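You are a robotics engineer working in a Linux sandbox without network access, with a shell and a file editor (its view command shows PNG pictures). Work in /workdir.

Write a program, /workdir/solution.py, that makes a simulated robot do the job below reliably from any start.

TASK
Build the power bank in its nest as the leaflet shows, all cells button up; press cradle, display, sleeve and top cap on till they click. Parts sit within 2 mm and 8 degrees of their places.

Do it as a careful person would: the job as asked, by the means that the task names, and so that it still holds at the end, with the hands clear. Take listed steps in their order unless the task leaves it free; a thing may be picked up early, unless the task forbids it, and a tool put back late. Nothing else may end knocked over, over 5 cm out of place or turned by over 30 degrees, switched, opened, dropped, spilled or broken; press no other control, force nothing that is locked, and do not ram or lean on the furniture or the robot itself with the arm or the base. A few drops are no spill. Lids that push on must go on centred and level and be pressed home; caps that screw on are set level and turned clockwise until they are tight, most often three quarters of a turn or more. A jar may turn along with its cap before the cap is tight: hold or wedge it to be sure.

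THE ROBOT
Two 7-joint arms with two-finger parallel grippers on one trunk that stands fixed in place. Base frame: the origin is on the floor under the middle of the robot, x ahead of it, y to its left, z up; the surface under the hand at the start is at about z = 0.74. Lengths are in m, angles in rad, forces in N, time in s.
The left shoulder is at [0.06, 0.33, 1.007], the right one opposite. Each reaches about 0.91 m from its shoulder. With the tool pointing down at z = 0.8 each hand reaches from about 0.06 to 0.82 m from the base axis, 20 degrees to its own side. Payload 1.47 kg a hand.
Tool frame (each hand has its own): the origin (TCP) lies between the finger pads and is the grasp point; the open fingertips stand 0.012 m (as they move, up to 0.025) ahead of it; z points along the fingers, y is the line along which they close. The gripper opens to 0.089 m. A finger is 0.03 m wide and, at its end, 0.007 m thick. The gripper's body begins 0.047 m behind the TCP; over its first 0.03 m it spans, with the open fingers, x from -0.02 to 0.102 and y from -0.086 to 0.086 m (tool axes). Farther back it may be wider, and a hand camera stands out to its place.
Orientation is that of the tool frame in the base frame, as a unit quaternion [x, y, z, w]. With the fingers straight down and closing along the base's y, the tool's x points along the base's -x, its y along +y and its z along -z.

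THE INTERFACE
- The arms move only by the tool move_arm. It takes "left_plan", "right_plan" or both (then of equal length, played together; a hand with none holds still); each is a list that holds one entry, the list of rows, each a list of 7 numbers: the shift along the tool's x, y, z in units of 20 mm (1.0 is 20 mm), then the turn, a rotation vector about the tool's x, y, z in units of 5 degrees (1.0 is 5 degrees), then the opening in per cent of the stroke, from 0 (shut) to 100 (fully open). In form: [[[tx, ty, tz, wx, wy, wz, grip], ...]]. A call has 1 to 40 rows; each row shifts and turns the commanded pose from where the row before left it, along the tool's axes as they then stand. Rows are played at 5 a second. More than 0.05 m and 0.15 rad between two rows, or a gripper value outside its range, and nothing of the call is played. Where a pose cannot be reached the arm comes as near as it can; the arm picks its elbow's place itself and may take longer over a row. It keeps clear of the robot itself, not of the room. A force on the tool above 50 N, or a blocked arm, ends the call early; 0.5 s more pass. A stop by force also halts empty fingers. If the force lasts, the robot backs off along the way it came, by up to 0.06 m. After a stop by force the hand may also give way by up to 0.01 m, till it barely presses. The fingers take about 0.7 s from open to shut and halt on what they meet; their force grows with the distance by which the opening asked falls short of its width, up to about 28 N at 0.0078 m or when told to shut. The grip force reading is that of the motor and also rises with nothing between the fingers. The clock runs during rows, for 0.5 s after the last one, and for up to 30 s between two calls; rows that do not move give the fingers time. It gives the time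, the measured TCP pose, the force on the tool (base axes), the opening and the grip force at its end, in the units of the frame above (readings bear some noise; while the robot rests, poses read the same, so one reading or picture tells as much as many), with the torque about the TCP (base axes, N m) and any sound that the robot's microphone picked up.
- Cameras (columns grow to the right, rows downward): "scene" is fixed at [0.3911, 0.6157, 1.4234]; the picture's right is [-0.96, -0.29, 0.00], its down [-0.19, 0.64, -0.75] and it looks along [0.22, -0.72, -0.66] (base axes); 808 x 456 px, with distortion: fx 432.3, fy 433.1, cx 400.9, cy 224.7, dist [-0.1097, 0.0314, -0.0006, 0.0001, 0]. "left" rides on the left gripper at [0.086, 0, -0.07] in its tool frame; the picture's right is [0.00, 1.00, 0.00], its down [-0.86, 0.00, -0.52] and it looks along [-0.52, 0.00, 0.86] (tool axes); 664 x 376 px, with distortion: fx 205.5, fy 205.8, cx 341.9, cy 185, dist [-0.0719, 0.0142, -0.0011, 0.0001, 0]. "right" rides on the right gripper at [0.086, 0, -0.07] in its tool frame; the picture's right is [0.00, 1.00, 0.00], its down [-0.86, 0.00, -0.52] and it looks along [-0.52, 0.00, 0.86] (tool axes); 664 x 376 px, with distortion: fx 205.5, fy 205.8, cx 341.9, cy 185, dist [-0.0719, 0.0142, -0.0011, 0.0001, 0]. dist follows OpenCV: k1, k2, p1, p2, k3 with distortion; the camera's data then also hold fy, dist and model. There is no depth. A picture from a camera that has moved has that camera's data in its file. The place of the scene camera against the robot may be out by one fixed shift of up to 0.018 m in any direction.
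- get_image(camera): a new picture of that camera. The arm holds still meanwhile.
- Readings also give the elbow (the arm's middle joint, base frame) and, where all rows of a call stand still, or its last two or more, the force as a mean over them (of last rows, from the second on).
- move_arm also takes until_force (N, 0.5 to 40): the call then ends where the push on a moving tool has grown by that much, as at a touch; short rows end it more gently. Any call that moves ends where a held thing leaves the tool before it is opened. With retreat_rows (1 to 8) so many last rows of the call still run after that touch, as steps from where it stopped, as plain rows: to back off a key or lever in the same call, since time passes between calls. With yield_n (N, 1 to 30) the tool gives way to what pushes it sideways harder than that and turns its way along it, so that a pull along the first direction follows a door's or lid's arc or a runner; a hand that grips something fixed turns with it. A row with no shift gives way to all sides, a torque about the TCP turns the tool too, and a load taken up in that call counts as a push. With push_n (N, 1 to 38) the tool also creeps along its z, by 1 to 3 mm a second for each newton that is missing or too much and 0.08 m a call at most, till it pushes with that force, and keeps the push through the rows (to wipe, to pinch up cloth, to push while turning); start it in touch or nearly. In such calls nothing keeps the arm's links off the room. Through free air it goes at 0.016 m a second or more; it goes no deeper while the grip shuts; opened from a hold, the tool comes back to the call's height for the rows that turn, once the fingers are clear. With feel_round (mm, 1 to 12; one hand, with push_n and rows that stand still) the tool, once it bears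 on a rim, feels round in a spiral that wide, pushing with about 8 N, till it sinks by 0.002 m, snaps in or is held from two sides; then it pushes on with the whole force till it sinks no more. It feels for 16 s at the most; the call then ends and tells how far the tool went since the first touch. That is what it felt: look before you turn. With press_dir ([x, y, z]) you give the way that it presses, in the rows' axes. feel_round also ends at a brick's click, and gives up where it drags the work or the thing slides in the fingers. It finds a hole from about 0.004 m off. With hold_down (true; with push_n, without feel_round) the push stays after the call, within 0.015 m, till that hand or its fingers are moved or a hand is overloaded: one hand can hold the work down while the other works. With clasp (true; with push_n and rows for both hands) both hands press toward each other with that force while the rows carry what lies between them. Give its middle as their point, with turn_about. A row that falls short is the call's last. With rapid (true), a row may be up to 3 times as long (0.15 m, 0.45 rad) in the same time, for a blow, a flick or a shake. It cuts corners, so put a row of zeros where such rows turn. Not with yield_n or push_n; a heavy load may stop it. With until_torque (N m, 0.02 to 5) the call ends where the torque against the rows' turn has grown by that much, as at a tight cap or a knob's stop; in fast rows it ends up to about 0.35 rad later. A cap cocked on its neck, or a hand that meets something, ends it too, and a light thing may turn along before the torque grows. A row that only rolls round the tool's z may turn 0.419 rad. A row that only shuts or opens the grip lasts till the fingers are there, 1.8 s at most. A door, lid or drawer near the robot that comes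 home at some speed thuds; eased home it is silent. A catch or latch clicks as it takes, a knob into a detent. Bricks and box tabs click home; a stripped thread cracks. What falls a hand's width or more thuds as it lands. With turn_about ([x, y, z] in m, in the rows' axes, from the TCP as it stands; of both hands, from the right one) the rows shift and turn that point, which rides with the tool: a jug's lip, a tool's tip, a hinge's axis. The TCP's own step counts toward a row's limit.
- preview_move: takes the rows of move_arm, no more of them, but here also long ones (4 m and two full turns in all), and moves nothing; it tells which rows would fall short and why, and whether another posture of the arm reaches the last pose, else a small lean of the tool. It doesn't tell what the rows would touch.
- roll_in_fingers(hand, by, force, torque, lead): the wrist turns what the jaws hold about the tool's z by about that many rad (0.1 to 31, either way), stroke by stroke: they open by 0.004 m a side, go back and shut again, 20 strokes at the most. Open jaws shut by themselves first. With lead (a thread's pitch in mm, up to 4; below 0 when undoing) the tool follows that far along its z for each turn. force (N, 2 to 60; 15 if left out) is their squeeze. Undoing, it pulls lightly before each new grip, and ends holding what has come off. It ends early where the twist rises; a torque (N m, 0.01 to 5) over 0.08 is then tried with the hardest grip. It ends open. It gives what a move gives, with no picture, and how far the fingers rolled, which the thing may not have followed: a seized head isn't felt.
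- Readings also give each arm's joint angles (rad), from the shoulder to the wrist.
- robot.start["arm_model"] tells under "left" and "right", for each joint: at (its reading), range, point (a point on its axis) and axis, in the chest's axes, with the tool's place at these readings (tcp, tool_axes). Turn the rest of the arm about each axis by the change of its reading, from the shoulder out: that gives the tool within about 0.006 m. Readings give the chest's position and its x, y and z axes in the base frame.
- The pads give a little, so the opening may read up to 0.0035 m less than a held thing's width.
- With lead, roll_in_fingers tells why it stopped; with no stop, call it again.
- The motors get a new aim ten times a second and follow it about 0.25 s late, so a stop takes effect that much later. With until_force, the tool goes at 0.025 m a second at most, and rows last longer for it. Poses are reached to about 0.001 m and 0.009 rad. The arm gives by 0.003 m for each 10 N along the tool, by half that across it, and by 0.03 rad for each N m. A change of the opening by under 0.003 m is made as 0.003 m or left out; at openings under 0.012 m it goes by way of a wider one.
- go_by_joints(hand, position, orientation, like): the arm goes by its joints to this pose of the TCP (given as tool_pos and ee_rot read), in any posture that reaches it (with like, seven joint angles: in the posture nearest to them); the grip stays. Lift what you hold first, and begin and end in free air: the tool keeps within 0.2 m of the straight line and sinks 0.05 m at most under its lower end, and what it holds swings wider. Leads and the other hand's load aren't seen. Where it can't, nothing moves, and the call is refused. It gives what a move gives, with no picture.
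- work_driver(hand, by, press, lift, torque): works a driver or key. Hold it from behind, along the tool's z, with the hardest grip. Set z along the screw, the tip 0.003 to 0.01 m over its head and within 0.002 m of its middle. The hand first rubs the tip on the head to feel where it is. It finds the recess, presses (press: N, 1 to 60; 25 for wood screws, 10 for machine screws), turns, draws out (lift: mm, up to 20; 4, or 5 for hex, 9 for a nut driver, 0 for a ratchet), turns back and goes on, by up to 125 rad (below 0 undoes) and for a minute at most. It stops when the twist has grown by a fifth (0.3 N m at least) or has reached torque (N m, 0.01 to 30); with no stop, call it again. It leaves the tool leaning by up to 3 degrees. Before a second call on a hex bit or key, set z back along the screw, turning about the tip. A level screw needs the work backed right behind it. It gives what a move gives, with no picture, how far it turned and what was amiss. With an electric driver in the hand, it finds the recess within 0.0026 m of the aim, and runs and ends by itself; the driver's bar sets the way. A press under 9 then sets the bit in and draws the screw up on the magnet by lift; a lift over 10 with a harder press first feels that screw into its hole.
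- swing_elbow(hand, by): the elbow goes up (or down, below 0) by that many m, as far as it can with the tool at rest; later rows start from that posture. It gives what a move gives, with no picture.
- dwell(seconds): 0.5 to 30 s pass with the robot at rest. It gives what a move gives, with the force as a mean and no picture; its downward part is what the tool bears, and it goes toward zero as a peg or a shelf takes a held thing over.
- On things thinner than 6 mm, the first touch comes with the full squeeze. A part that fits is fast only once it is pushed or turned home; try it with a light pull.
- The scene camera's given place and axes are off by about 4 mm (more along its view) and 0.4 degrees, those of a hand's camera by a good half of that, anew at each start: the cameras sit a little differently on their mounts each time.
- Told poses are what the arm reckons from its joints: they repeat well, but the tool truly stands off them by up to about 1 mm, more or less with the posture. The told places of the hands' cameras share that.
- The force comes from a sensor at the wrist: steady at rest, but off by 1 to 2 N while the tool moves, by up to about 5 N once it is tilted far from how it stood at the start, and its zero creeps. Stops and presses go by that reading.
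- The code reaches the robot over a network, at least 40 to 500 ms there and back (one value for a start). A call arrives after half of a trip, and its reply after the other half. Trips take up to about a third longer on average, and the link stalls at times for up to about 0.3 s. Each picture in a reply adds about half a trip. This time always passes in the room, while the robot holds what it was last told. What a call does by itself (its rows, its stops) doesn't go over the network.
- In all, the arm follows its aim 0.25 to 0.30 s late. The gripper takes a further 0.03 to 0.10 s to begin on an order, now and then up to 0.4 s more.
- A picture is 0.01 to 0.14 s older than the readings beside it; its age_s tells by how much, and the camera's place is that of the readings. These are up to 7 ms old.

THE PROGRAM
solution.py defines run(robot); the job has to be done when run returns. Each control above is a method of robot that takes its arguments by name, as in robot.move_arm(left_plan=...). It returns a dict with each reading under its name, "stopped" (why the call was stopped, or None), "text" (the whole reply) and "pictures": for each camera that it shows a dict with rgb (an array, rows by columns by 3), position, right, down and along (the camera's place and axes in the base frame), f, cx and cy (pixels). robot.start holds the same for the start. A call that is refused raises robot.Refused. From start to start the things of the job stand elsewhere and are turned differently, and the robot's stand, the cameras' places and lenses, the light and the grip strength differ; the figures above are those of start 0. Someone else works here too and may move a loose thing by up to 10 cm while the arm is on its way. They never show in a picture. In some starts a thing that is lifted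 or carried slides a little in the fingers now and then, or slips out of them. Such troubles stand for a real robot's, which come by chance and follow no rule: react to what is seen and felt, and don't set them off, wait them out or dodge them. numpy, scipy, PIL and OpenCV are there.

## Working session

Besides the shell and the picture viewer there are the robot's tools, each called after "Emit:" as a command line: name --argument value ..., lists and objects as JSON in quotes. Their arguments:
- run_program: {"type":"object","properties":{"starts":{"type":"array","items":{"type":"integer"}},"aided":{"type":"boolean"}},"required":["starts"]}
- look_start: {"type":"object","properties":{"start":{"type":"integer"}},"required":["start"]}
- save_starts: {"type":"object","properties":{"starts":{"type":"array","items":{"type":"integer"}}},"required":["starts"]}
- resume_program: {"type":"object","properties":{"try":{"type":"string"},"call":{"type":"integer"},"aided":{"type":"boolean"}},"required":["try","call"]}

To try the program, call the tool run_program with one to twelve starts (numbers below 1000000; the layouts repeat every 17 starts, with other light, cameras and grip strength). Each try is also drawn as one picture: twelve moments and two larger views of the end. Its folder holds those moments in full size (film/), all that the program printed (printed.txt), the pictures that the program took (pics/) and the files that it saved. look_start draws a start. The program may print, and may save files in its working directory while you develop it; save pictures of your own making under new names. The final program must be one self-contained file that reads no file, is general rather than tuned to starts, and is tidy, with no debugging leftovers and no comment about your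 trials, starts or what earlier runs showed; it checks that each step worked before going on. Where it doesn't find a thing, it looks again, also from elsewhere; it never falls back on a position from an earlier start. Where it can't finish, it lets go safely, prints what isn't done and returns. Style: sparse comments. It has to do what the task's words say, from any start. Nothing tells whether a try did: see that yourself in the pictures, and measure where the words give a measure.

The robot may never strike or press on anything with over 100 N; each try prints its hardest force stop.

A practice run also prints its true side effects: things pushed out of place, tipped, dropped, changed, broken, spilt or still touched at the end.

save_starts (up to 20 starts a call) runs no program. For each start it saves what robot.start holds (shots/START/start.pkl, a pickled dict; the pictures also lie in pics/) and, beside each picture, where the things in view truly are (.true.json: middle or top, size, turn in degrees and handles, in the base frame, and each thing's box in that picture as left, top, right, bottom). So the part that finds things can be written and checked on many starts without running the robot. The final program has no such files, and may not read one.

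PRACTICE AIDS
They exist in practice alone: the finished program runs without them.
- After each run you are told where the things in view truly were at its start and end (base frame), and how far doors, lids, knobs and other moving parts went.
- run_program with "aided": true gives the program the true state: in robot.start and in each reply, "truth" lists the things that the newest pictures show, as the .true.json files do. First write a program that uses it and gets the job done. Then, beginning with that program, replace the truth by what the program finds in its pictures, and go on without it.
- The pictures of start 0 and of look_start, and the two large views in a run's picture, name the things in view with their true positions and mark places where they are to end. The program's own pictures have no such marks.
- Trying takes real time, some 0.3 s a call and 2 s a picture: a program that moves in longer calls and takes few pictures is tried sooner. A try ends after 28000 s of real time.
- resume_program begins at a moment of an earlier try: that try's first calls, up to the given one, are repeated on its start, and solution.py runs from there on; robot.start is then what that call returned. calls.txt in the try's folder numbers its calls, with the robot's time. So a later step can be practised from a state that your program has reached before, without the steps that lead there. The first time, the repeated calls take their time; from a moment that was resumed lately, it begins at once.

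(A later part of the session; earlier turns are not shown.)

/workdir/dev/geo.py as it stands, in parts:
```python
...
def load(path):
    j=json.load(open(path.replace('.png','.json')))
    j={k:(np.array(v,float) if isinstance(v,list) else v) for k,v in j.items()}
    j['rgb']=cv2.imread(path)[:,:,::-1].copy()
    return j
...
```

```bash
cd /workdir; ls runs/069_start190 runs/069_start190/pics | head -30; ls runs/069_start190/pics | wc -l; sed -n 275,461p src/h_build.py
```

```text
runs/069_start190:
calls.txt
film
film.png
pics
printed.txt
solution.py

runs/069_start190/pics:
000_left.json
000_left.png
000_right.json
000_right.png
000_scene.json
000_scene.png
009_left.json
009_left.png
012_left.json
012_left.png
016_left.json
016_left.png
019_left.json
019_left.png
025_right.json
025_right.png
029_right.json
029_right.png
033_right.json
033_right.png
036_right.json
372
        matches = []
        for sink, swing in itertools.product((0, 0.5, 4.5, 9), (0.6, 8)):
            start = pads @ shift(z=sink * MM) @ inv(pads) @ thing.T
            match = self.observe(thing, [picture], (0.5, 0.25, 5 if sink else 0.15, 1, swing, 0.3), [start], pads)
            risen = (inv(pads) @ match.T @ inv(tool @ arm.taken) @ pads)[2, 3] < -0.5 * MM
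            out = apply(inv(tool) @ match.T, thing.kind.shape.corners)[:, 2].min() > tip_ahead(arm.opening) - MM
            match.score -= 0.025 * (swing > 1) + (1 if risen or out else 0.022 + 0.007 * sink) * (sink > 0)
            matches.append(match)
        log('in hand', thing.kind.name, np.array([m.score for m in matches]), (['', 'SWUNG'] + 3 * ['SLID', 'SLIDSWUNG'])[matches.index(best_of(matches))], offsets(inv(pads) @ best_of(matches).T @ inv(thing.T) @ pads))
        thing.T = best_of(matches).T
        arm.held = inv(tool) @ thing.T

    def track(self, step, pictures):
        """Corrects where the stack stands, by the step's support and all that is on it."""
        upper = self.stack[[thing.kind for thing in self.stack].index(step.support):]
        T = upper[0].T
        others = [thing for thing in self.bench.things if thing not in upper and norm(thing.middle - T[:3, 3]) < 0.25]
        match = fit(merged(upper, T), T, pictures, (2, 2, 0.2, 0, 0, 1), cover=quads_of(others), rounds=6)
        log('track', step.support.name, round(float(match.score), 2), offsets(inv(T) @ match.T)[[0, 1, 2, 5]], offsets(inv(self.nest.T) @ match.T)[[0, 1, 5]])
        if match.score < 0.15 or norm((match.T - self.nest.T)[:2, 3]) > 4 * MM:
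            raise Trouble(f'the {step.support.name} is not to be seen in the nest')
        correction = shift(*match.T[:2, 3], T[2, 3]) @ spin('z', yaw_of(match.T)) @ inv(T)
        for thing in self.stack:
            thing.T = correction @ thing.T

    def or_toppled(self, button, seat, match, pictures, lead=0.0):
        """The match of the standing button, unless the pictures rather show it toppled."""
        starts = [BUTTON.turned(seat, spin('z', yaw) @ spin('y', 70)) for yaw in range(0, 360, 45)]
        toppled = self.observe(button, pictures, (1.5, 1.5, 2, 15, 15, 20), starts)
        log('toppled', round(float(match.score), 2), round(float(toppled.score), 2), round(tilt_of(toppled.T)))
        return toppled if toppled.score > match.score + lead and 30 < tilt_of(toppled.T) < 150 else match

    def inspect(self, arm, step, thing):
        """Looks at a part that was let go, if need be from above too; tells whether it is in its place. The button
        always gets both looks, since from one side it may seem to stand when it has toppled."""
        kind, yaw = thing.kind, yaw_of(inv(self.seat(step)) @ thing.T)
        left = thing.T @ spin('z', wrap(yaw, kind.period or 1) - yaw)
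        pictures, top = [arm.look()] if kind is BUTTON else [], shift(z=kind.size[2])
        for heights in ((0,), (0, 4, 10, 16, 22))[len(pictures):]:
            thing.T = self.seat(step)
            if pictures:
                self.hover(arm, arm.aim, thing.top, 0.1 if kind.small else 0.13)
            pictures.append(arm.look())
            if kind is not CAP:
                self.track(step, pictures)
            seat = self.seat(step)
            starts = [raised(seat, h * MM) for h in heights] + [left] * (len(pictures) > 1)
            match = self.observe(thing, pictures, (1, 1, 1.5, 3, 3, 3), starts)
            if kind is BUTTON:
                match = self.or_toppled(thing, seat, match, pictures)
            thing.T, error = match.T, offsets(inv(seat @ top) @ match.T @ top)
            thing.score = self.bench.novelty(thing, pictures) * (not match.reversed)
            log('inspect', kind.name, round(float(match.score), 2), error, round(thing.score, 2))
            low = -1.8 < error[2] < (2.3 if kind is BOARD else min(step.seated, 1.8))
            if low and max(norm(error[:2]), norm(error[3:]) / 3) < 1.8 and thing.score > kind.good / 4:
                return True
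        self.check_ends(thing, match)
        if thing.score < kind.good / 4:
            raise Trouble(f'the {kind.name} is not to be seen in its place')
        return False

    # ---- handling

    def grip(self, thing, grasp):
        """Shuts the jaws if they have got round the thing; tells whether they hold it."""
        arm, tool = grasp.arm, thing.T @ grasp.hold
        if norm(offsets(inv(tool) @ arm.T)[[0, 2]]) > 2:
            log('NOT REACHED', offsets(inv(tool) @ arm.T)[:3], arm.force)
            return False
        arm.move(jaws=grasp.width - 0.009)
        log('gripped', round(arm.opening / MM, 1), offsets(inv(tool) @ arm.T)[:3], arm.force)
        if abs(arm.opening - grasp.width) > 1.3 * MM + 0.01 * grasp.width:
            return False
        miss = offsets(inv(tool) @ arm.T) * (1, 0, 1, 0, 1, 0)
        arm.take(thing, inv(grasp.hold @ twist(miss * UNITS)))
        return True

    def pick(self, thing, grasp, pictures):
        """Takes hold of a thing and lifts it a little; tells whether it came free."""
        arm, kind = grasp.arm, thing.kind
        away = backed_off(thing.T @ grasp.hold, grasp.opening, kind, thing.T)
        above = self.clear_of_all(arm, away)
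        arm.go(above, above, away)
        last = arm.look()
        match = self.observe(thing, [last], (2, 2, 0.2, 0.5, 0.5, 3))
        log('last look', round(float(match.score), 2), offsets(inv(thing.T) @ match.T))
        unsure = match.reversed or kind.small and not self.bench.lies_flat(kind, thing.T)
        if unsure or norm(apply(match.T, kind.shape.middle) - thing.middle) > 1.2 * MM:
            both = self.recognise(thing, [*pictures, last], flat=False)
            log('BOTH', round(float(both.score), 2), offsets(inv(thing.T) @ both.T))
            again = self.observe(thing, [last], (0.5,) * 6, [both.T])
            log('AGAIN', round(float(again.score), 2), offsets(inv(both.T) @ again.T))
            enough = 0.4 * (thing.score + max(match.score, 0.7 * thing.score))
            if both.score > enough and again.score > 0.45 * thing.score and not again.faint:
                before, thing.T, match = thing.T, levelled(both.T), both
                if not still_suits(grasp, before, thing.T):
                    return False
                arm.go(away := backed_off(thing.T @ grasp.hold, grasp.opening, kind, thing.T))
        shifted = norm(apply(match.T, kind.shape.middle) - thing.middle) > 3 * MM
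        if shifted or match.faint or match.score < 0.45 * thing.score:
            raise Trouble(f'the {kind.name} has moved')
        tool = thing.T @ grasp.hold
        if arm.move(tool, stride=0.004, until_force=5):
            arm.trim(tool[2, 3])
        if not self.grip(thing, grasp):
            arm.go(away, jaws=grasp.opening)
            raise Trouble(f'the {kind.name} was missed')
        if arm.force[2] > 2.5 or arm.move(raised(arm.aim, 0.008), stride=0.004, until_force=5):
            return True
        if thing.stuck and arm.ease_out():
            return True
        log('STUCK', arm.force)
        thing.stuck += 1
        arm.move(tool)
        self.release(arm, grasp.opening - grasp.width)
        return False

    def fetch(self, thing, grasp):
        """Looks at a thing and picks it up; a grasp that goes wrong is less readily chosen again."""
        try:
            pictures = self.sight(thing, grasp)
            return pictures and self.pick(thing, grasp, pictures)
        except Trouble:
            self.bench.failed.append(thing.T @ grasp.hold)
            raise

    def release(self, arm, gap):
        thing, arm.load = arm.load, None
        thing.T = arm.T @ arm.held
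        away = backed_off(arm.aim, arm.opening + gap, thing.kind, thing.T)
        arm.go(away, self.clear_of_all(arm, away), jaws=arm.opening + gap, stride=0.02)

    def set_down(self, arm, goal):
        thing = arm.load
        self.travel(arm, goal @ inv(arm.held))
        self.check_load(arm, arm.look())
        tool = goal @ inv(arm.held)
        spare = gripper_corners(tool, arm.opening)[:, 2].min() - self.bench.table - MAT - 0.5 * MM
        low = raised(tool, -(min(spare, 0.004) if thing.kind.small else 0.004))
        arm.go(self.clear_of_all(arm, tool), raised(low, 0.019))
        arm.move(low, stride=1.2 * MM, until_force=2)
        log('set down', offsets(inv(tool) @ arm.T)[:3], arm.force)
        self.release(arm, 0.011)
        thing.T = goal

    def hand_over(self, first, second):
        """Passes a thing from one hand to the other."""
        giver, taker, thing = first.arm, second.arm, first.arm.load
        self.travel(giver, first.goal @ inv(giver.held))
        self.check_load(giver, giver.look())
        self.parked.discard(taker)
        self.fly(taker, thing.T @ second.hold @ STANDOFF, second.opening)
        pictures, pads = [], giver.T @ shift(z=tip_ahead(giver.opening) - 4 * MM)
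        for back in (0.05, 0):
            pictures.append(taker.look())
            pictures[-1].hand = np.concatenate([pictures[-1].hand, hand_quads(giver.T, giver.opening)])
            match = self.observe(thing, pictures, (2, 1.5, 2, 1.5, 4, 1.5), pivot=pads)
            log('offered', round(float(match.score), 2), offsets(inv(thing.T @ second.hold) @ match.T @ second.hold), taker.force)
            if match.score > 0.5 * thing.kind.good:
                thing.T = match.T
            tool = thing.T @ second.hold
            if back:
                self.check_ends(thing, match)
                taker.go(tool @ shift(z=-back))
        taken = taker.move(tool, stride=0.004, until_force=5) and self.grip(thing, second)
        log('taken', taken, taker.stopped, taker.force)
        empty = giver if taken else taker
        empty.load = None
        empty.go(empty.aim @ shift(z=-0.09), jaws=(first if taken else second).opening, stride=0.015)
        if not taken:
            raise Trouble(f'the {thing.kind.name} was missed')
        match = self.observe(thing, [taker.look()], (0.7, 0.25, 0.7, 1, 2, 0.5), [taker.T @ taker.held], taker.T)
        log('received', round(float(match.score), 2), offsets(inv(taker.T) @ match.T @ inv(taker.held)))
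        taker.take(thing, inv(taker.T) @ match.T)

    def nudge(self, thing, stroke):
        """Drags the plate along or round by its outer pads, and looks how far it has followed."""
        start, planner = self.bench.grounded(PLATE, thing.T), Planner(self.bench, self.arms, thing)
        places = [start @ twist(share * stroke * UNITS) for share in np.linspace(1, 0, 7)]
        holds = [downward((0, 0, 1.55 * MM + tip_ahead(0.07)), yaw) for yaw in (90, 270)]
        arm, hold = min(itertools.product(self.arms, holds), key=lambda choice: (choice[0] in self.parked)
                        + sum(planner.strain(choice[0], T, choice[1]) for T in places[::6]))
        tool = start @ hold
        log('NUDGE', arm.hand, start[:2, 3] / MM, round(yaw_of(start)), stroke)
        self.travel(arm, tool, 0.07)
        arm.go(raised(tool, thing.top[2] - start[2, 3] + 0.003))
        arm.move(raised(tool, -0.003), stride=2 * MM, until_force=2)
```

View /workdir/runs/069_start190/film.png

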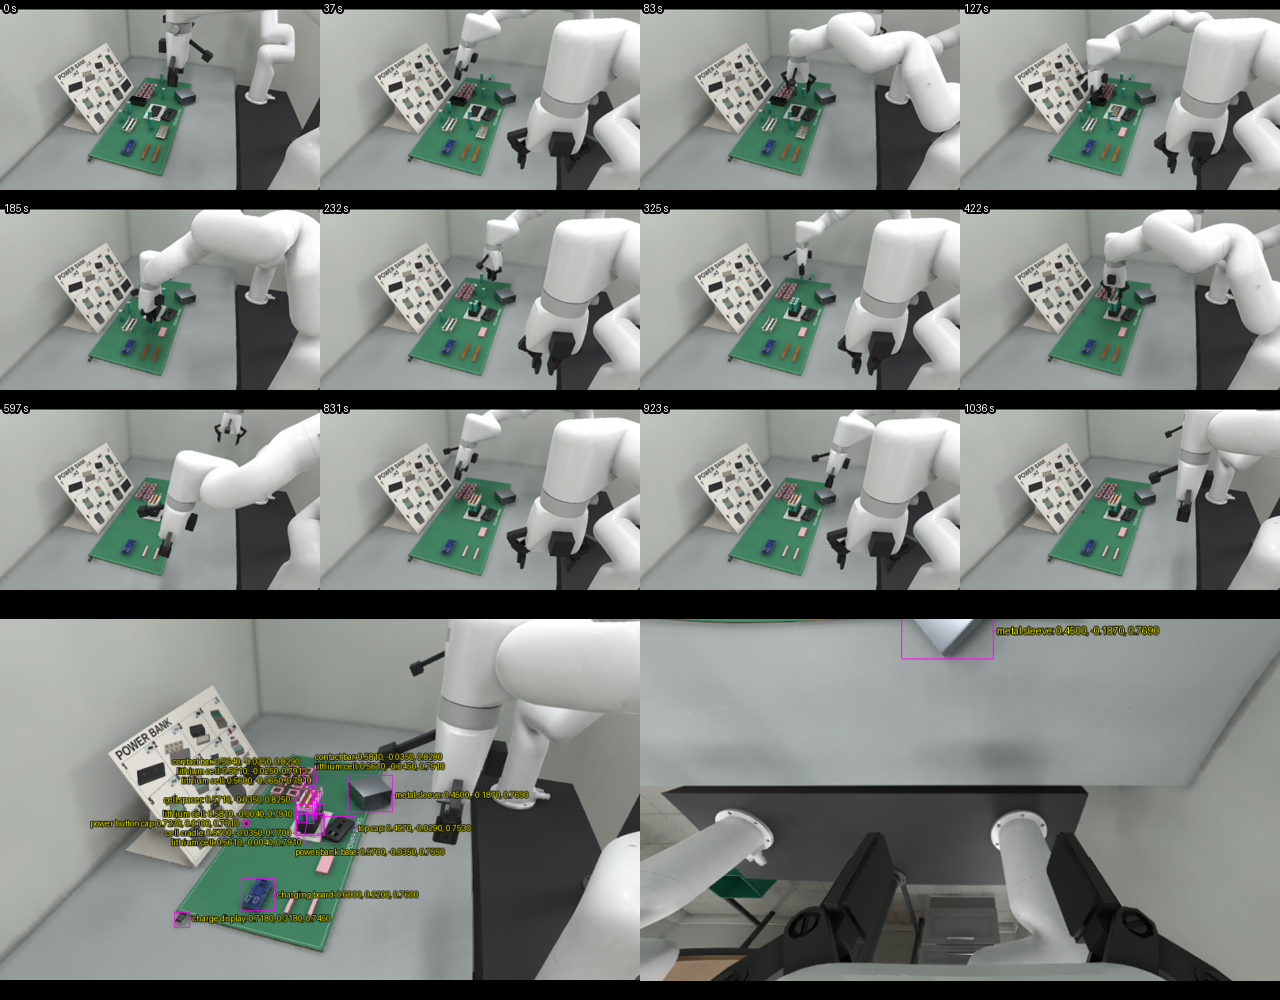

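```bash
cd /workdir; cat /tmp/m2.py; grep -n "" runs/069_start190/calls.txt | sed -n 285,400p | cut -c1-200; ls runs/069_start190/pics | grep png | tr '\n' ' '
```

```text
import sys; sys.path.insert(0,'/workdir/dev')
from lib import *
def crops(n,s,names,pt,size=390,half=0.07,f='/tmp/a.png',cols=4,gm=.6):
    d=rundir(n,s); out=[]
    for nm in names:
        fn=glob.glob(d+'/pics/%s_*.json'%nm)[0]; j=json.load(open(fn)); im=cv2.imread(fn[:-4]+'png')[:,:,::-1]
        F=told(j); v=apply(inv(F),np.array(pt)); u=v[:2]/v[2]*j['f']+(j['cx'],j['cy']); r=int(max(20,half/v[2]*j['f']))
        M=np.float32([[size/2/r,0,size/2-u[0]*size/2/r],[0,size/2/r,size/2-u[1]*size/2/r]])
        c=cv2.warpAffine(np.ascontiguousarray(im),M,(size,size),flags=cv2.INTER_CUBIC); c=(255*(c/255.)**gm).astype(np.uint8)
        cv2.putText(c,os.path.basename(fn)[:-5],(2,14),0,.5,(255,255,0),1); out.append(c)
    sheet(out,f,cols)
if __name__=='__main__':
    crops(int(sys.argv[1]),int(sys.argv[2]),sys.argv[4:],eval(sys.argv[3]))
285:285 472.8 s get_image
286:286 474.7 s move_arm
287:287 474.8 s get_image
288:288 476.1 s move_arm
289:289 477.0 s move_arm
290:290 477.8 s move_arm
291:291 478.7 s move_arm
292:292 479.9 s move_arm
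293:293 481.0 s move_arm
294:294 482.4 s move_arm
295:295 484.0 s go_by_joints
296:296 484.8 s move_arm
297:297 484.9 s get_image
298:298 487.1 s move_arm
299:299 487.2 s get_image
300:300 490.3 s move_arm
301:301 507.7 s move_arm
302:302 509.2 s move_arm
303:303 509.3 s get_image
304:304 510.5 s go_by_joints
305:305 511.4 s move_arm
306:306 511.5 s get_image
307:307 514.5 s go_by_joints
308:308 516.3 s move_arm
309:309 516.4 s get_image
310:310 518.2 s go_by_joints
311:311 519.1 s move_arm
312:312 519.2 s get_image
313:313 520.6 s go_by_joints
314:314 521.4 s move_arm
315:315 521.5 s get_image
316:316 523.3 s go_by_joints
317:317 524.2 s move_arm
318:318 524.3 s get_image
319:319 528.2 s go_by_joints
320:320 529.0 s move_arm
321:321 532.0 s go_by_joints
322:322 533.6 s move_arm
323:323 533.8 s get_image
324:324 535.7 s go_by_joints
325:325 536.6 s move_arm
326:326 536.7 s get_image
327:327 538.2 s go_by_joints
328:328 539.1 s move_arm
329:329 539.2 s get_image
330:330 541.1 s go_by_joints
331:331 542.0 s move_arm
332:332 542.1 s get_image
333:333 553.0 s go_by_joints
334:334 554.3 s move_arm
335:335 554.4 s get_image
336:336 558.8 s go_by_joints
337:337 560.1 s move_arm
338:338 560.2 s get_image
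339:339 564.6 s move_arm
340:340 564.7 s get_image
341:341 566.4 s move_arm
342:342 566.5 s get_image
343:343 568.7 s move_arm
344:344 568.8 s get_image
345:345 571.1 s move_arm
346:346 572.4 s move_arm
347:347 573.8 s move_arm
348:348 574.7 s move_arm
349:349 576.7 s go_by_joints
350:350 578.6 s move_arm
351:351 578.7 s get_image
352:352 581.2 s go_by_joints
353:353 582.9 s move_arm
354:354 583.0 s get_image
355:355 585.1 s go_by_joints
356:356 586.8 s move_arm
357:357 586.9 s get_image
358:358 588.8 s go_by_joints
359:359 589.6 s move_arm
360:360 589.7 s get_image
361:361 593.4 s go_by_joints
362:362 594.3 s move_arm
363:363 597.2 s go_by_joints
364:364 598.1 s move_arm
365:365 598.2 s get_image
366:366 600.1 s go_by_joints
367:367 601.0 s move_arm
368:368 601.1 s get_image
369:369 603.2 s go_by_joints
370:370 604.9 s move_arm
371:371 605.0 s get_image
372:372 607.6 s go_by_joints
373:373 609.3 s move_arm
374:374 609.4 s get_image
375:375 620.0 s go_by_joints
376:376 620.8 s move_arm
377:377 626.0 s go_by_joints
378:378 627.2 s move_arm
379:379 627.4 s get_image
380:380 631.8 s go_by_joints
381:381 633.1 s move_arm
382:382 633.2 s get_image
383:383 637.5 s go_by_joints
384:384 638.4 s move_arm
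385:385 641.4 s go_by_joints
386:386 644.0 s move_arm
387:387 644.1 s get_image
388:388 645.8 s move_arm
389:389 646.0 s get_image
390:390 647.3 s move_arm
391:391 647.5 s get_image
392:392 649.0 s move_arm
393:393 649.8 s move_arm
394:394 650.8 s move_arm
395:395 652.4 s move_arm
396:396 653.3 s move_arm
397:397 655.3 s go_by_joints
398:398 657.2 s move_arm
399:399 657.3 s get_image
400:400 659.2 s go_by_joints
000_left.png 000_right.png 000_scene.png 009_left.png 012_left.png 016_left.png 019_left.png 025_right.png 029_right.png 033_right.png 036_right.png 040_right.png 044_right.png 050_left.png 054_left.png 058_left.png 060_left.png 072_left.png 075_left.png 078_left.png 084_right.png 087_right.png 095_right.png 097_right.png 112_left.png 114_left.png 120_left.png 122_left.png 126_left.png 129_left.png 131_left.png 137_left.png 139_left.png 143_left.png 149_right.png 151_right.png 160_right.png 162_right.png 165_right.png 169_right.png 171_right.png 177_right.png 180_right.png 183_right.png 186_right.png 189_right.png 197_right.png 199_right.png 203_right.png 208_left.png 210_left.png 218_left.png 220_left.png 224_left.png 229_right.png 231_right.png 242_right.png 244_right.png 247_right.png 251_right.png 253_right.png 261_right.png 265_left.png 267_left.png 271_left.png 278_left.png 281_left.png 284_left.png 287_left.png 289_left.png 294_left.png 297_left.png 300_left.png 303_left.png 305_left.png 312_left.png 315_left.png 319_left.png 323_left.png 325_left.png 335_left.png 337_left.png 342_left.png 345_left.png 348_left.png 351_left.png 354_left.png 357_left.png 362_right.png 366_right.png 369_right.png 372_right.png 375_right.png 378_right.png 381_right.png 383_right.png 385_right.png 392_right.png 395_right.png 398_right.png 401_right.png 407_left.png 410_left.png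 413_left.png 416_left.png 421_right.png 425_right.png 430_left.png 432_left.png 434_left.png 442_left.png 445_left.png 448_left.png 452_left.png 457_right.png 460_right.png 463_right.png 466_right.png 469_right.png 473_right.png 476_right.png 479_right.png 482_right.png 485_right.png 490_left.png 493_left.png 496_left.png 499_left.png 505_right.png 508_right.png 511_right.png 514_right.png 517_right.png 520_right.png 526_left.png 529_left.png 532_left.png 535_left.png 538_left.png 541_left.png 544_left.png 547_left.png 552_right.png 555_right.png 559_right.png 562_right.png 565_right.png 568_right.png 571_right.png 574_right.png 579_left.png 582_left.png 585_left.png 588_left.png 592_left.png 595_left.png 598_left.png 601_left.png 606_right.png 609_right.png 612_right.png 615_right.png 618_right.png 621_right.png 624_right.png 628_right.png 633_left.png 636_left.png 639_left.png 642_left.png 645_left.png 648_left.png 651_left.png 654_left.png 659_right.png 663_right.png 666_right.png 669_right.png 672_right.png 675_right.png 678_right.png 681_right.png 686_left.png 689_left.png 692_left.png 695_left.png 
```

```bash
cd /workdir; cat src/g_plan.py; grep -n "BAR\b" src/c_parts.py src/f_find.py; grep -n "def bar\|def spacer" -A22 src/c_parts.py | head -90
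```

```text
# ---------------------------------------------------------------- choosing grasps

PITCHES = (0, 10, 20, 30, 45, 60, 90, 120, 135, 150, 180)
HEADINGS = np.array([(1, 0), (2, 1), (1, 1), (1, 2), (0, 1), (-1, 2), (-1, 1), (-2, 1)])
STANDOFF = shift(-0.04, 0, -0.09)
SIDES, ENDS, ALL_ROUND = np.eye(4), spin('z', 90), [spin('z', yaw) for yaw in range(0, 180, 15)]

# Where the jaws may close along y (mm): frame, half length, lowest and highest z, width, depth of a good bite, cost.
# The fingertips must reach past the edges of thin parts, hence the lowest z under these.
PINCHES = {
    PLATE: [(SIDES, 39, -1.8, 1, 38.4, 2.8, 0), (ENDS, 19, -1.8, 1, 79, 2.8, 15)]
           + [(spin('x', roll), 39, -3.4, 1, 38.3, 4.4, 3) for roll in (-5, 5)],
    CRADLE: [(SIDES, 41, 0, 28, 42.3, 12, 0), (ENDS, 21, 0, 28, 83, 12, 4)],
    CELL: [(frame, 0, 0, 64.2, 18.4, 12, 0) for frame in ALL_ROUND]
          + [(frame @ shift(z=0.0326) @ spin('x', 90), 3, -3, 3, 65.3, 6, 12) for frame in (SIDES, ENDS)],
    SPACER: [(SIDES, 41, 0, 10.4, 42.3, 8, 0), (ENDS, 20, 0, 10.4, 83, 8, 4)],
    BAR: [(SIDES, 7, 1, 7.6, 2.1, 4.8, 0), (ENDS, 5, -2, 1.2, 78.3, 3.2, 15)],
    BOARD: [(SIDES, 38, -4, 1.7, 36.8, 5.7, 0), (shift(-0.026), 7, 4, 11.8, 22.7, 7, 9)],
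    DISPLAY: [(SIDES, 12, 0, 9.5, 14, 6, 0), (ENDS, 7, 0, 9.5, 24, 6, 0.2)],
    BUTTON: [(frame, 0, 0, 10, 8.7, 6.5, 0) for frame in ALL_ROUND]
            + [(frame @ shift(z=0.005) @ spin('x', 90), 3, -3, 3, 10.3, 5, 8) for frame in (SIDES, ENDS)],
    SLEEVE: [(SIDES, 43, 0, 82, 46.8, 20, 0), (shift(z=0.041) @ spin('x', 90), 43, -23, 23, 82, 15, 4)]
            + [(shift(x) @ ENDS, 22, 0, 82, 1.8, 9, 30) for x in (-0.0429, 0.0429)],
    CAP: [(SIDES, 43, 4, 13, 46.8, 7, 0)],
}


@functools.cache
def holds(kind):
    """Ways to hold a kind: tool poses in its frame, jaw widths, and costs that favour a deep, central bite."""
    found = []
    for frame, half, low, high, width, depth, price in PINCHES[kind]:
        x, level = (a.ravel() for a in np.meshgrid(np.arange(-half, half + 0.1), np.arange(high, low - 0.2, -0.1)))
        wanted = ((np.abs(x) < 14.5) & (level > high - depth)).sum()
        for pitch in {wrap(sign * p) for p in PITCHES for sign in (-1, 1)}:
            turn = downward((0, 0, 0), 0, pitch)
            z = high - level if kind in STANDS and low < 0 and abs(pitch) > 90 else level
            across, along = x * turn[0, 0] + z * turn[2, 0], x * turn[0, 2] + z * turn[2, 2]
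            for middle in high * turn[2, 0] + np.arange(-100, 101, 1 if kind.small and pitch % 90 == 45 else 4):
                under = np.flatnonzero(np.abs(across - middle) < (14.5 if half else 12.5))
                under = under[np.argsort(along[under])]
                for bite in (1, 0.7, 0.45):
                    touched = under[:int(bite * wanted)]
                    if len(touched) == int(bite * wanted):
                        cost = (price + 8 * (1 - bite) ** 2 + (x[touched].mean() / 12) ** 2
                                + ((across[touched].mean() - middle) / 12) ** 2)
                        tip = max(along[touched[-1]], along[touched[0]] + 2.7)
                        tool = frame @ turn @ shift(middle * MM, 0, tip * MM - tip_ahead(width * MM))
                        found += [(tool @ flip, width * MM, cost) for flip in (np.eye(4), np.diag([-1, -1, 1, 1]))]
    return [np.array(column) for column in zip(*found)]


@functools.cache
def gripper_boxes(opening):
    """Lowest and highest corners of boxes round the gripper, in the tool's frame."""
    y, tip = opening / 2 / MM, tip_ahead(opening) / MM
    jaw = [(14.5, y, y + 7, -38, 0), (16, y, y + 7, -38, -1.5), (8, y + 7, y + 14.2, -48, -7.8),
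           (16, y + 2, y + 19, -55, -38), (16, y + 2, y + 31, -75, -43), (16, 13, y + 42, -80, -52)]
    boxes = [((-x, min(s * y0, s * y1), tip + z0), (x, max(s * y0, s * y1), tip + z1))
             for x, y0, y1, z0, z1 in jaw for s in (-1, 1)]
    boxes += [((-22, -50, -77), (22, 50, -47)), ((-62, -50, -290), (68, 50, -75)), ((68, -22, -110), (118, 22, -58))]
    return np.array(boxes) * MM


def gripper_corners(tool, opening):
    return apply(tool, gripper_boxes(opening)[:, list(itertools.product((0, 1), repeat=3)), range(3)].reshape(-1, 3))


def clearance(tool, opening, points):
    boxes = gripper_boxes(opening)
    points = apply(inv(tool), points)
    points = points[((points > boxes.min((0, 1)) - 0.02) & (points < boxes.max((0, 1)) + 0.02)).all(1)][:, None]
    outside = np.maximum(boxes[:, 0] - points, points - boxes[:, 1]).clip(0)
    return np.sqrt(np.einsum('ijk,ijk->ij', outside, outside).min(initial=0.02 ** 2))


def apart(*grasps):
    """How near the grippers come to each other when they share a thing, at the most."""
    a, b = (grasp.hold[:3, :3].T for grasp in grasps)
    axes = np.r_[a, b, np.cross(a[:, None], b).reshape(-1, 3)]
    axes /= np.linalg.norm(axes, axis=1, keepdims=True) + 1e-6
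    a, b = (np.r_[gripper_corners(grasp.hold, grasp.width), gripper_corners(grasp.hold, grasp.opening)]
            .reshape(-1, 8, 3) @ axes.T for grasp in grasps)
    return np.maximum(a.min(1)[:, None] - b.max(1), b.min(1) - a.max(1)[:, None]).max(2).min()


def backed_off(tool, opening, kind, T):
    """The tool drawn back along its fingers until they are over the thing at T."""
    tips = gripper_corners(tool, opening)[:32, 2].min()
    return tool @ shift(z=(apply(T, kind.shape.corners)[:, 2].max() + 0.007 - tips) / tool[2, 2])


def still_suits(grasp, before, now):
    change = offsets(inv(before @ grasp.hold) @ now @ grasp.hold)
    return norm(change[:3]) < 6 and norm(change[3:]) < 10


def wrist_cost(joints):
    return 0.5 * (joints[6] / 2) ** 4 + 0.1 * joints[6] ** 2


def cost_of(grasps):
    return sum(grasp.cost for grasp in grasps) if grasps else np.inf


Grasp = collections.namedtuple('Grasp', 'cost arm hold width opening goal')


class Planner:
    """Chooses how to take a thing that lies at T."""

    def __init__(self, bench, arms, thing, T=None):
        self.bench, self.arms, self.thing, self.kind = bench, arms, thing, thing.kind
        self.T, self.ceiling, self.strains = thing.T if T is None else T, bench.ceiling(thing), {}
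        others = [other for other in bench.things + [bench.leaflet] if other is not thing]
        others += [stand for stand in bench.stands if norm((stand.T - self.T)[:3, 3]) > 4 * MM]
        self.points = dots_of(others)

    def over_ground(self, tool, opening, margin=0.003):
        corners = gripper_corners(tool, opening)
        corners = np.linspace(corners, corners[np.arange(len(corners)) ^ 4], 7).reshape(-1, 3)
        return (corners[:, 2] - self.bench.ground(corners[:, :2], margin=margin)).min()

    def crowding(self, T, hold, opening, least):
        """Cost of the gripper's way to the thing at T; infinite if it comes nearer to anything than `least`."""
        tool = T @ hold
        floor, away = self.over_ground(tool, opening), backed_off(tool, opening, self.kind, T)
        if (floor < 0.4 * MM or not self.bench.has_room_for(away)
                or clearance(hold, opening, dots(self.kind)) < 1.2 * MM):
            return np.inf
        points, room = self.points[np.abs(self.points - tool[:3, 3] + 0.08 * tool[:3, 2]).max(1) < 0.22], np.inf
        for stage in (tool, (tool + away) / 2, away, raised(away, 0.025)):
            room = min(room, clearance(stage, opening, points))
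            if room < least:
                return np.inf
        brink = self.over_ground(tool, opening, 0.012)
        return 4 * ramp(room, 6 * least, 0) ** 2 + 2 * ramp(brink, 3 * MM, 0) ** 2 + 7 * (brink < 0.4 * MM)

    def reaches(self, arm, T, tool):
        """Whether the arm reaches the tool's pose at the thing, and the pose from which it comes down to it."""
        away = backed_off(tool, 0.0, self.kind, T) if tool[2, 2] < -0.4 else tool
        above = raised(away, max(0, self.ceiling - gripper_corners(away, 0.0)[:, 2].min()))
        return arm.chain.solve(tool) is not None and arm.chain.solve(above, 0.005) is not None

    def strain(self, arm, T, hold):
        """Cost of the arm's posture at a hold, and high enough over it to carry the thing."""
        tool = T @ hold
        key = arm, *np.round(tool[:3] * (20, 20, 20, 100)).flat
        if key not in self.strains:
            rise = self.ceiling - apply(T, self.kind.shape.corners)[:, 2].min()
            across = -arm.side * (tool[1, 3] - 0.15 * tool[1, 2])
            joints = arm.chain.solve(raised(tool, max(rise, 0) + 0.015)) if across < 0.17 else None
            failed = sum(norm(offsets(inv(other) @ tool)) < 25 for other in self.bench.failed)
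            self.strains[key] = np.inf if joints is None or not self.reaches(arm, T, tool) else (
                wrist_cost(joints) + 0.3 * joints[4] ** 2 + ramp(across, -0.15, 0.15) + failed ** 3)
        return self.strains[key]

    def ranked(self, *places):
        """The holds that lean little at all these places, each with its width and cost, the cheapest first."""
        poses, widths, costs = holds(self.kind)
        for place in places:
            lean = np.degrees(np.arccos(np.clip(-poses[:, :3, 2] @ place[2, :3], -1, 1)))
            costs = np.where((lean < 62) & (np.abs(poses[:, :3, 1] @ place[2, :3]) < 0.7),
                             costs + (lean / (22 if place is self.T else 18)) ** 2 + 5 * (lean > 52), np.inf)
        return [(poses[i], widths[i], costs[i]) for i in np.argsort(costs) if costs[i] < np.inf]

    def squeeze(self, hold, width):
        """Cost of getting the open jaws round the thing where it lies, and their opening."""
        if self.over_ground(self.T @ hold, width) < -MM:
            return np.inf, STROKE
        openings = min(width + 0.011, STROKE), min(width + 0.005, STROKE)
        return min((self.crowding(self.T, hold, opening, 1.5 * MM) + 0.7 * i, opening)
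                   for i, opening in enumerate(openings))

    def best(self, goals, drop=0.0):
        """A cheap grasp that brings the thing to one of the goals, which all have the same side up."""
        best = Grasp(np.inf, *[None] * 5)
        for tried, (hold, width, cost) in enumerate(self.ranked(self.T, goals[0]) if goals else ()):
            if cost + 0.7 + tried / 400 >= best.cost:
                break
            if cost + 0.3 + min(self.strain(arm, self.T, hold) for arm in self.arms) >= best.cost:
                continue
            squeeze, opening = self.squeeze(hold, width)
            for arm, goal in itertools.product(self.arms, goals):
                total = cost + squeeze + self.strain(arm, self.T, hold)
                total += self.strain(arm, goal, hold) if total < best.cost else 0
                total += self.crowding(raised(goal, drop), hold, width + 0.004, 0.4 * MM) if total < best.cost else 0
                if total < best.cost:
                    best = Grasp(total, arm, hold, width, opening, goal)
        return [best] if best.arm else []

    def lay(self, places):
        """A grasp that lays the thing down. A small one may have to be let go a little over its place, since the
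        fingers' corners stand out beyond it."""
        return self.best(places) or self.best(places * int(self.kind.small), 0.02)

    def takings(self):
        """Grasps of the thing where it is, whatever becomes of it."""
        for arm in self.arms:
            if arm.load is self.thing:
                return [Grasp(0, arm, inv(arm.held), arm.width, min(arm.width + 0.006, STROKE), None)]
        found = []
        for hold, width, cost in self.ranked(self.T):
            if len(found) < 250 and min(self.strain(arm, self.T, hold) for arm in self.arms) < np.inf:
                squeeze, opening = self.squeeze(hold, width)
                grasps = [Grasp(cost + squeeze + self.strain(arm, self.T, hold), arm, hold, width, opening, None)
                          for arm in self.arms]
                found += [grasp for grasp in grasps if grasp.cost < np.inf]
        return sorted(found, key=lambda grasp: grasp.cost)

    def meeting(self, first, second):
        """Cost and pose of the thing in the air where both hands can hold it."""
        key = first.arm, *np.round(np.r_[first.hold[:3, :3], second.hold[:3, :3]], 2).flat
        if key not in self.strains:
            line = unit(first.hold[:3, 2] - second.hold[:3, 2]) * second.arm.side
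            turn = pose(R=Rotation.align_vectors([(0, 1, 0)], [line])[0].as_matrix())
            options = []
            for roll in range(0, 360, 30):
                T = shift(0.43, 0, self.ceiling) @ spin('y', roll) @ turn @ pose(-self.kind.shape.middle)
                lowest = min(gripper_corners(T @ grasp.hold, grasp.opening)[:, 2].min() for grasp in (first, second))
                rise = 0.03 + self.ceiling - lowest
                T, cost = raised(T, rise), 10 * rise
                for grasp, back in itertools.product((first, second), (np.eye(4), STANDOFF)):
                    joints = grasp.arm.chain.solve(T @ grasp.hold @ back) if cost < np.inf else None
                    cost += np.inf if joints is None else wrist_cost(joints) / 2 + 3 * max((T @ grasp.hold)[2, 2], 0)
                options.append((cost, T))
            self.strains[key] = min(options, key=lambda option: option[0])
        return self.strains[key]

    def relay(self, goals, drop=0.0):
        """Two grasps that bring the thing to one of the goals by passing it from hand to hand."""
        firsts, best, limit = self.takings(), [], np.inf
        for hold, width, cost in self.ranked(goals[0])[:200] if firsts and goals else ():
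            cost += 2 * min(cost, 3)
            for arm in self.arms if cost + firsts[0].cost + 2 < limit else ():
                extra, i = min((self.strain(arm, goal, hold)
                                + self.crowding(raised(goal, drop), hold, width + 0.004, 0.4 * MM), i)
                               for i, goal in enumerate(goals))
                second = Grasp(cost + extra, arm, hold, width, min(width + 0.011, STROKE), goals[i])
                for first in firsts:
                    facing = -first.hold[:3, 2] @ hold[:3, 2]
                    total = first.cost + second.cost + 2 * (1 - facing)
                    if first.arm is arm or facing < -0.1 or total + 1 >= limit or (room := apart(first, second)) < MM:
                        continue
                    strain, meeting = self.meeting(first, second)
                    total += strain + 5 * ramp(room, 6 * MM, 0) ** 2
                    if total < limit:
                        best, limit = [first._replace(cost=total - second.cost, goal=meeting), second], total
        return best

    def handiest(self, places):
        """Of places where the thing lies on its side, a few with its top outward and room for a slanting hand."""
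        places, upright = sorted(places, key=lambda T: -T[1, 2] * np.sign(T[1, 3])), self.free_places(np.eye(4))
        roomy = (T for T in places[:28] if Planner(self.bench, self.arms, self.thing, T).lay(upright[:12]))
        return list(itertools.islice(roomy, 3 * self.kind.small)) or places[:4]

    def shuffle(self):
        """A grasp that at least brings the thing to an open place: upright, or else where it can be stood up next."""
        now = self.T[2, :3]
        sides = [*np.eye(3)[:2], *-np.eye(3)[:2]] if self.kind.period else [unit(now * (1, 1, 0) + 1e-9)]
        best, limit = [], np.inf
        for up in (UP, *sides, -UP):
            size = self.kind.size
            steady = np.abs(up) @ size < 4 * size.min() or abs(up[2]) == 1
            if steady and up @ now > -0.6 and 40 * (1 - up[2]) < limit:
                places = self.free_places(pose(R=Rotation.align_vectors([UP], [up])[0].as_matrix()))
                grasps = self.lay(places if abs(up[2]) == 1 else self.handiest(places))
                if cost_of(grasps) + 40 * (1 - up[2]) < limit:
                    best, limit = grasps, cost_of(grasps) + 40 * (1 - up[2])
        return best

    def slide_way(self):
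        """Ends of the straight legs on which the plate can be slid lengthwise, round other things, till it stands
        out over the mat's near edge."""
        area, pitch = AREA[::2, ::2], 2 * GRID
        spots = np.round((self.points[:, :2] - area[0, 0]) / pitch).astype(int).clip(0, np.array(area.shape[1::-1]) - 1)
        heights = np.zeros(area.shape[:2])
        np.maximum.at(heights, (spots[:, 1], spots[:, 0]), self.points[:, 2] - self.bench.table - MAT)
        near = (np.arange(-26, 27) + 1j * np.arange(-26, 27)[:, None]) * pitch

        def hits(heading, *boxes):
            local = near / complex(*unit(heading))
            return sum(cv2.filter2D(1.0 * (heights > z), -1, 1.0 * (abs(local.real) < x) * (abs(local.imag) < y))
                       for x, y, z in np.multiply(boxes, MM))

        off = self.bench.ground(area, margin=-3 * MM) == self.bench.table
        tolls = 1 + 200 * off + np.array([hits(step, (46, 24, 1), (80, 22, 33), (80, 70, 70)) for step in HEADINGS])
        goals, costs = ~off & (area[..., 0] < self.bench.mat[0, 0] + 3 * MM + pitch), np.full(tolls.shape, 1e6)
        costs[0, goals] = (10 * tolls[0] + hits((1, 0), (55, 45, 1), (70, 70, 30)))[goals]
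        for _ in range(120):
            slid = [[norm(step) * toll + np.roll(cost, -side * step, (1, 0))
                     for step, toll, cost in zip(HEADINGS, tolls, costs)] for side in (-1, 1)]
            options = np.array([costs, *slid, *(6 * tolls + np.roll(costs, -side, 0) for side in (-1, 1))])
            costs = options.min(0)
        yaws, way, turns = np.degrees(np.arctan2(*HEADINGS.T[::-1])), {}, 0
        k = np.abs(wrap(yaws - yaw_of(self.T), 180)).argmin()
        spot = np.round((self.T[:2, 3] - area[0, 0]) / pitch).astype(int)
        for _ in range(120):
            option = 1 + options[1:, k, spot[1], spot[0]].argmin()
            if options[option, k, spot[1], spot[0]] > costs[k, spot[1], spot[0]] + 1e-3:
                break
            if option > 2:
                k, turns = (k + 2 * option - 7) % len(HEADINGS), turns + 1
            else:
                spot += (2 * option - 3) * HEADINGS[k]
                way[turns] = shift(*area[spot[1], spot[0]]) @ spin('z', yaws[k])
        way[turns] = shift(*area[spot[1], spot[0]]) @ spin('z', yaws[k])
        return list(way.values())

    def free_places(self, rest):
        """Poses on bare parts of the mat that are easy to reach, with the given side up."""
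        size = np.abs(rest[:3, :3]) @ self.kind.size
        if not self.kind.period and abs(rest[2, 2]) < 0.1:
            size[2] = self.kind.size[0]
        radius = norm(size[:2]) / 2
        spots = np.array(list(itertools.product(*(np.arange(a + radius + 0.005, b - radius, 0.01)
                                                  for a, b in self.bench.mat.T))))
        room = cKDTree(self.points[:, :2]).query(spots)[0] - radius
        worth = np.minimum(room, 0.04) - 0.1 * np.linalg.norm(spots - (0.52, self.T[1, 3] / 2), axis=1)
        worth[(room < 0.004) | (spots[:, 0] > 0.69)] = -np.inf
        if abs(self.T[1, 3]) > 0.15 or len(self.arms) == 1:
            worth[spots[:, 1] * (self.arms[0].side if len(self.arms) == 1 else np.sign(self.T[1, 3])) < -0.1] = -np.inf
        places = []
        while len(places) < 48 and worth.max() > -np.inf:
            spot = spots[worth.argmax()]
            worth[np.linalg.norm(spots - spot, axis=1) < 0.06] = -np.inf
            middle = shift(*spot, self.bench.table + MAT + size[2] / 2)
            places += [middle @ spin('z', yaw) @ rest @ pose(-self.kind.shape.middle) for yaw in range(0, 360, 30)]
        return places

    def free_stands(self):
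        others = [other for other in self.bench.all(self.kind) if other is not self.thing]
        return [stand.T @ spin('z', yaw) for stand in self.bench.stands for yaw in (0, 180)
                if stand.kind is STANDS.get(self.kind) and all(norm(t.middle - stand.middle) > 0.015 for t in others)]
src/c_parts.py:154:BAR = Kind('contact bar', bar_faces(), 'warm', 0.8, 7, 180, 0.55, 30, count=2)
src/c_parts.py:161:          for kind in (PLATE, BAR, BOARD)}
src/c_parts.py:165:KINDS = (NEST, RACK, CELL, BOARD, BAR, BUTTON, SPACER, PLATE, CRADLE, SLEEVE, CAP, DISPLAY)
51:def spacer_faces():
52-    faces = grille(41.3, 20.9, [(x, y, 9.7, 9.7) for x, y in SITES], 0, 8, 'rib', 'bay', 'spacer')
53-    faces += grille(41.3, 20.9, [(0, y, 39.8, 5.7) for y in (-PITCH / 2, PITCH / 2)], 8, 10.4, 'spacer', 'spacer')
54-    for i, j in CORNERS:
55-        faces += block(i * 39.3, i * 41.3, j * 12, j * 20.9, 10.4, 19.7, 'spacer')
56-        faces += block(i * 32.5, i * 39.3, j * 18.75, j * 20.9, 10.4, 19.7, 'spacer')
57-        faces += block(i * 33.5, i * 39.3, j * 16.1, j * 18.75, 10.4, 16.7, 'ledge')
58-    return faces
59-
60-
61:def bar_faces():
62-    return prism(oblong(0, 0, 39, 4.95), 0, 1.15, 'bar') + prism(oblong(0, 0, 6.9, 1.1), 1.15, 7.6, 'bar')
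63-
64-
65-def board_faces():
66-    faces = prism(oblong(0, 0, 38.7, 18.35), 0, 1.6, 'border') + lid(oblong(0, 0, 38.2, 17.85), 1.62, 'board')
67-    for y in (-8, 8):
68-        faces += prism(oblong(-26, y, 7.05, 3.35), 1.6, 11.8, 'port') + lid(oblong(-26, y, 6.55, 2.85), 11.82, 'mouth')
69-    for x, half_x, half_y in ((6, 12.35, 7.3), (28.9, 4.87, 4.87)):
70-        faces += grille(half_x + 1.15, half_y + 1.15, [(0, 0, half_x, half_y)], 1.6, 4.1, 'socket', 'socket', x=x)
71-    return faces
72-
73-
74-def display_faces():
75-    faces = prism(oblong(0, 0, 12, 6.9), 0, 9.5, 'screen', 'case')
76-    for i, j in CORNERS:
77-        faces += band(circle(i * 3.5, j * 2, 2.75, 10), 9.52, circle(i * 3.5, j * 2, 1.4, 10), 9.52, 'digit')
78-    return faces
79-
80-
81-def button_faces():
82-    return prism(circle(0, 0, 4.25), 0, 10.1, 'button', facets=1)
83-
```

```bash
cd /workdir; python3 /tmp/m2.py 69 190 "(0.566,-0.035,0.83)" 305 312 315 319 323 325 335 337 342 345 378 381 383 385 432 434; grep -n "" runs/069_start190/calls.txt | sed -n 255,286p | cut -c1-200; python3 -c "
import json;print(json.load(open('runs/069_start190/pics/323_left.json')))"
```

```text
255:255 414.2 s move_arm
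256:256 415.4 s move_arm
257:257 416.5 s move_arm
258:258 418.7 s move_arm
259:259 418.8 s get_image
260:260 421.7 s move_arm
261:261 421.8 s get_image
262:262 426.1 s move_arm
263:263 427.9 s move_arm
264:264 428.1 s get_image
265:265 431.1 s go_by_joints
266:266 433.5 s move_arm
267:267 433.6 s get_image
268:268 435.5 s move_arm
269:269 435.6 s get_image
270:270 436.9 s move_arm
271:271 438.2 s move_arm
272:272 439.2 s move_arm
273:273 440.7 s move_arm
274:274 442.2 s go_by_joints
275:275 443.0 s move_arm
276:276 443.1 s get_image
277:277 445.1 s move_arm
278:278 445.2 s get_image
279:279 448.3 s move_arm
280:280 465.8 s move_arm
281:281 467.2 s move_arm
282:282 467.3 s get_image
283:283 470.5 s go_by_joints
284:284 472.7 s move_arm
285:285 472.8 s get_image
286:286 474.7 s move_arm
{'position': [0.486, 0.1845, 0.9484], 'right': [-1.0, -0.0034, -0.0007], 'down': [-0.0032, 0.8566, 0.5158], 'along': [-0.0011, 0.5158, -0.8567], 'f': 205.5, 'cx': 341.9, 'cy': 185.0, 'fy': 205.8, 'dist': [-0.0719, 0.0142, -0.0011, 0.0001, 0], 'model': 'radial', 'age_s': 0.05}
```

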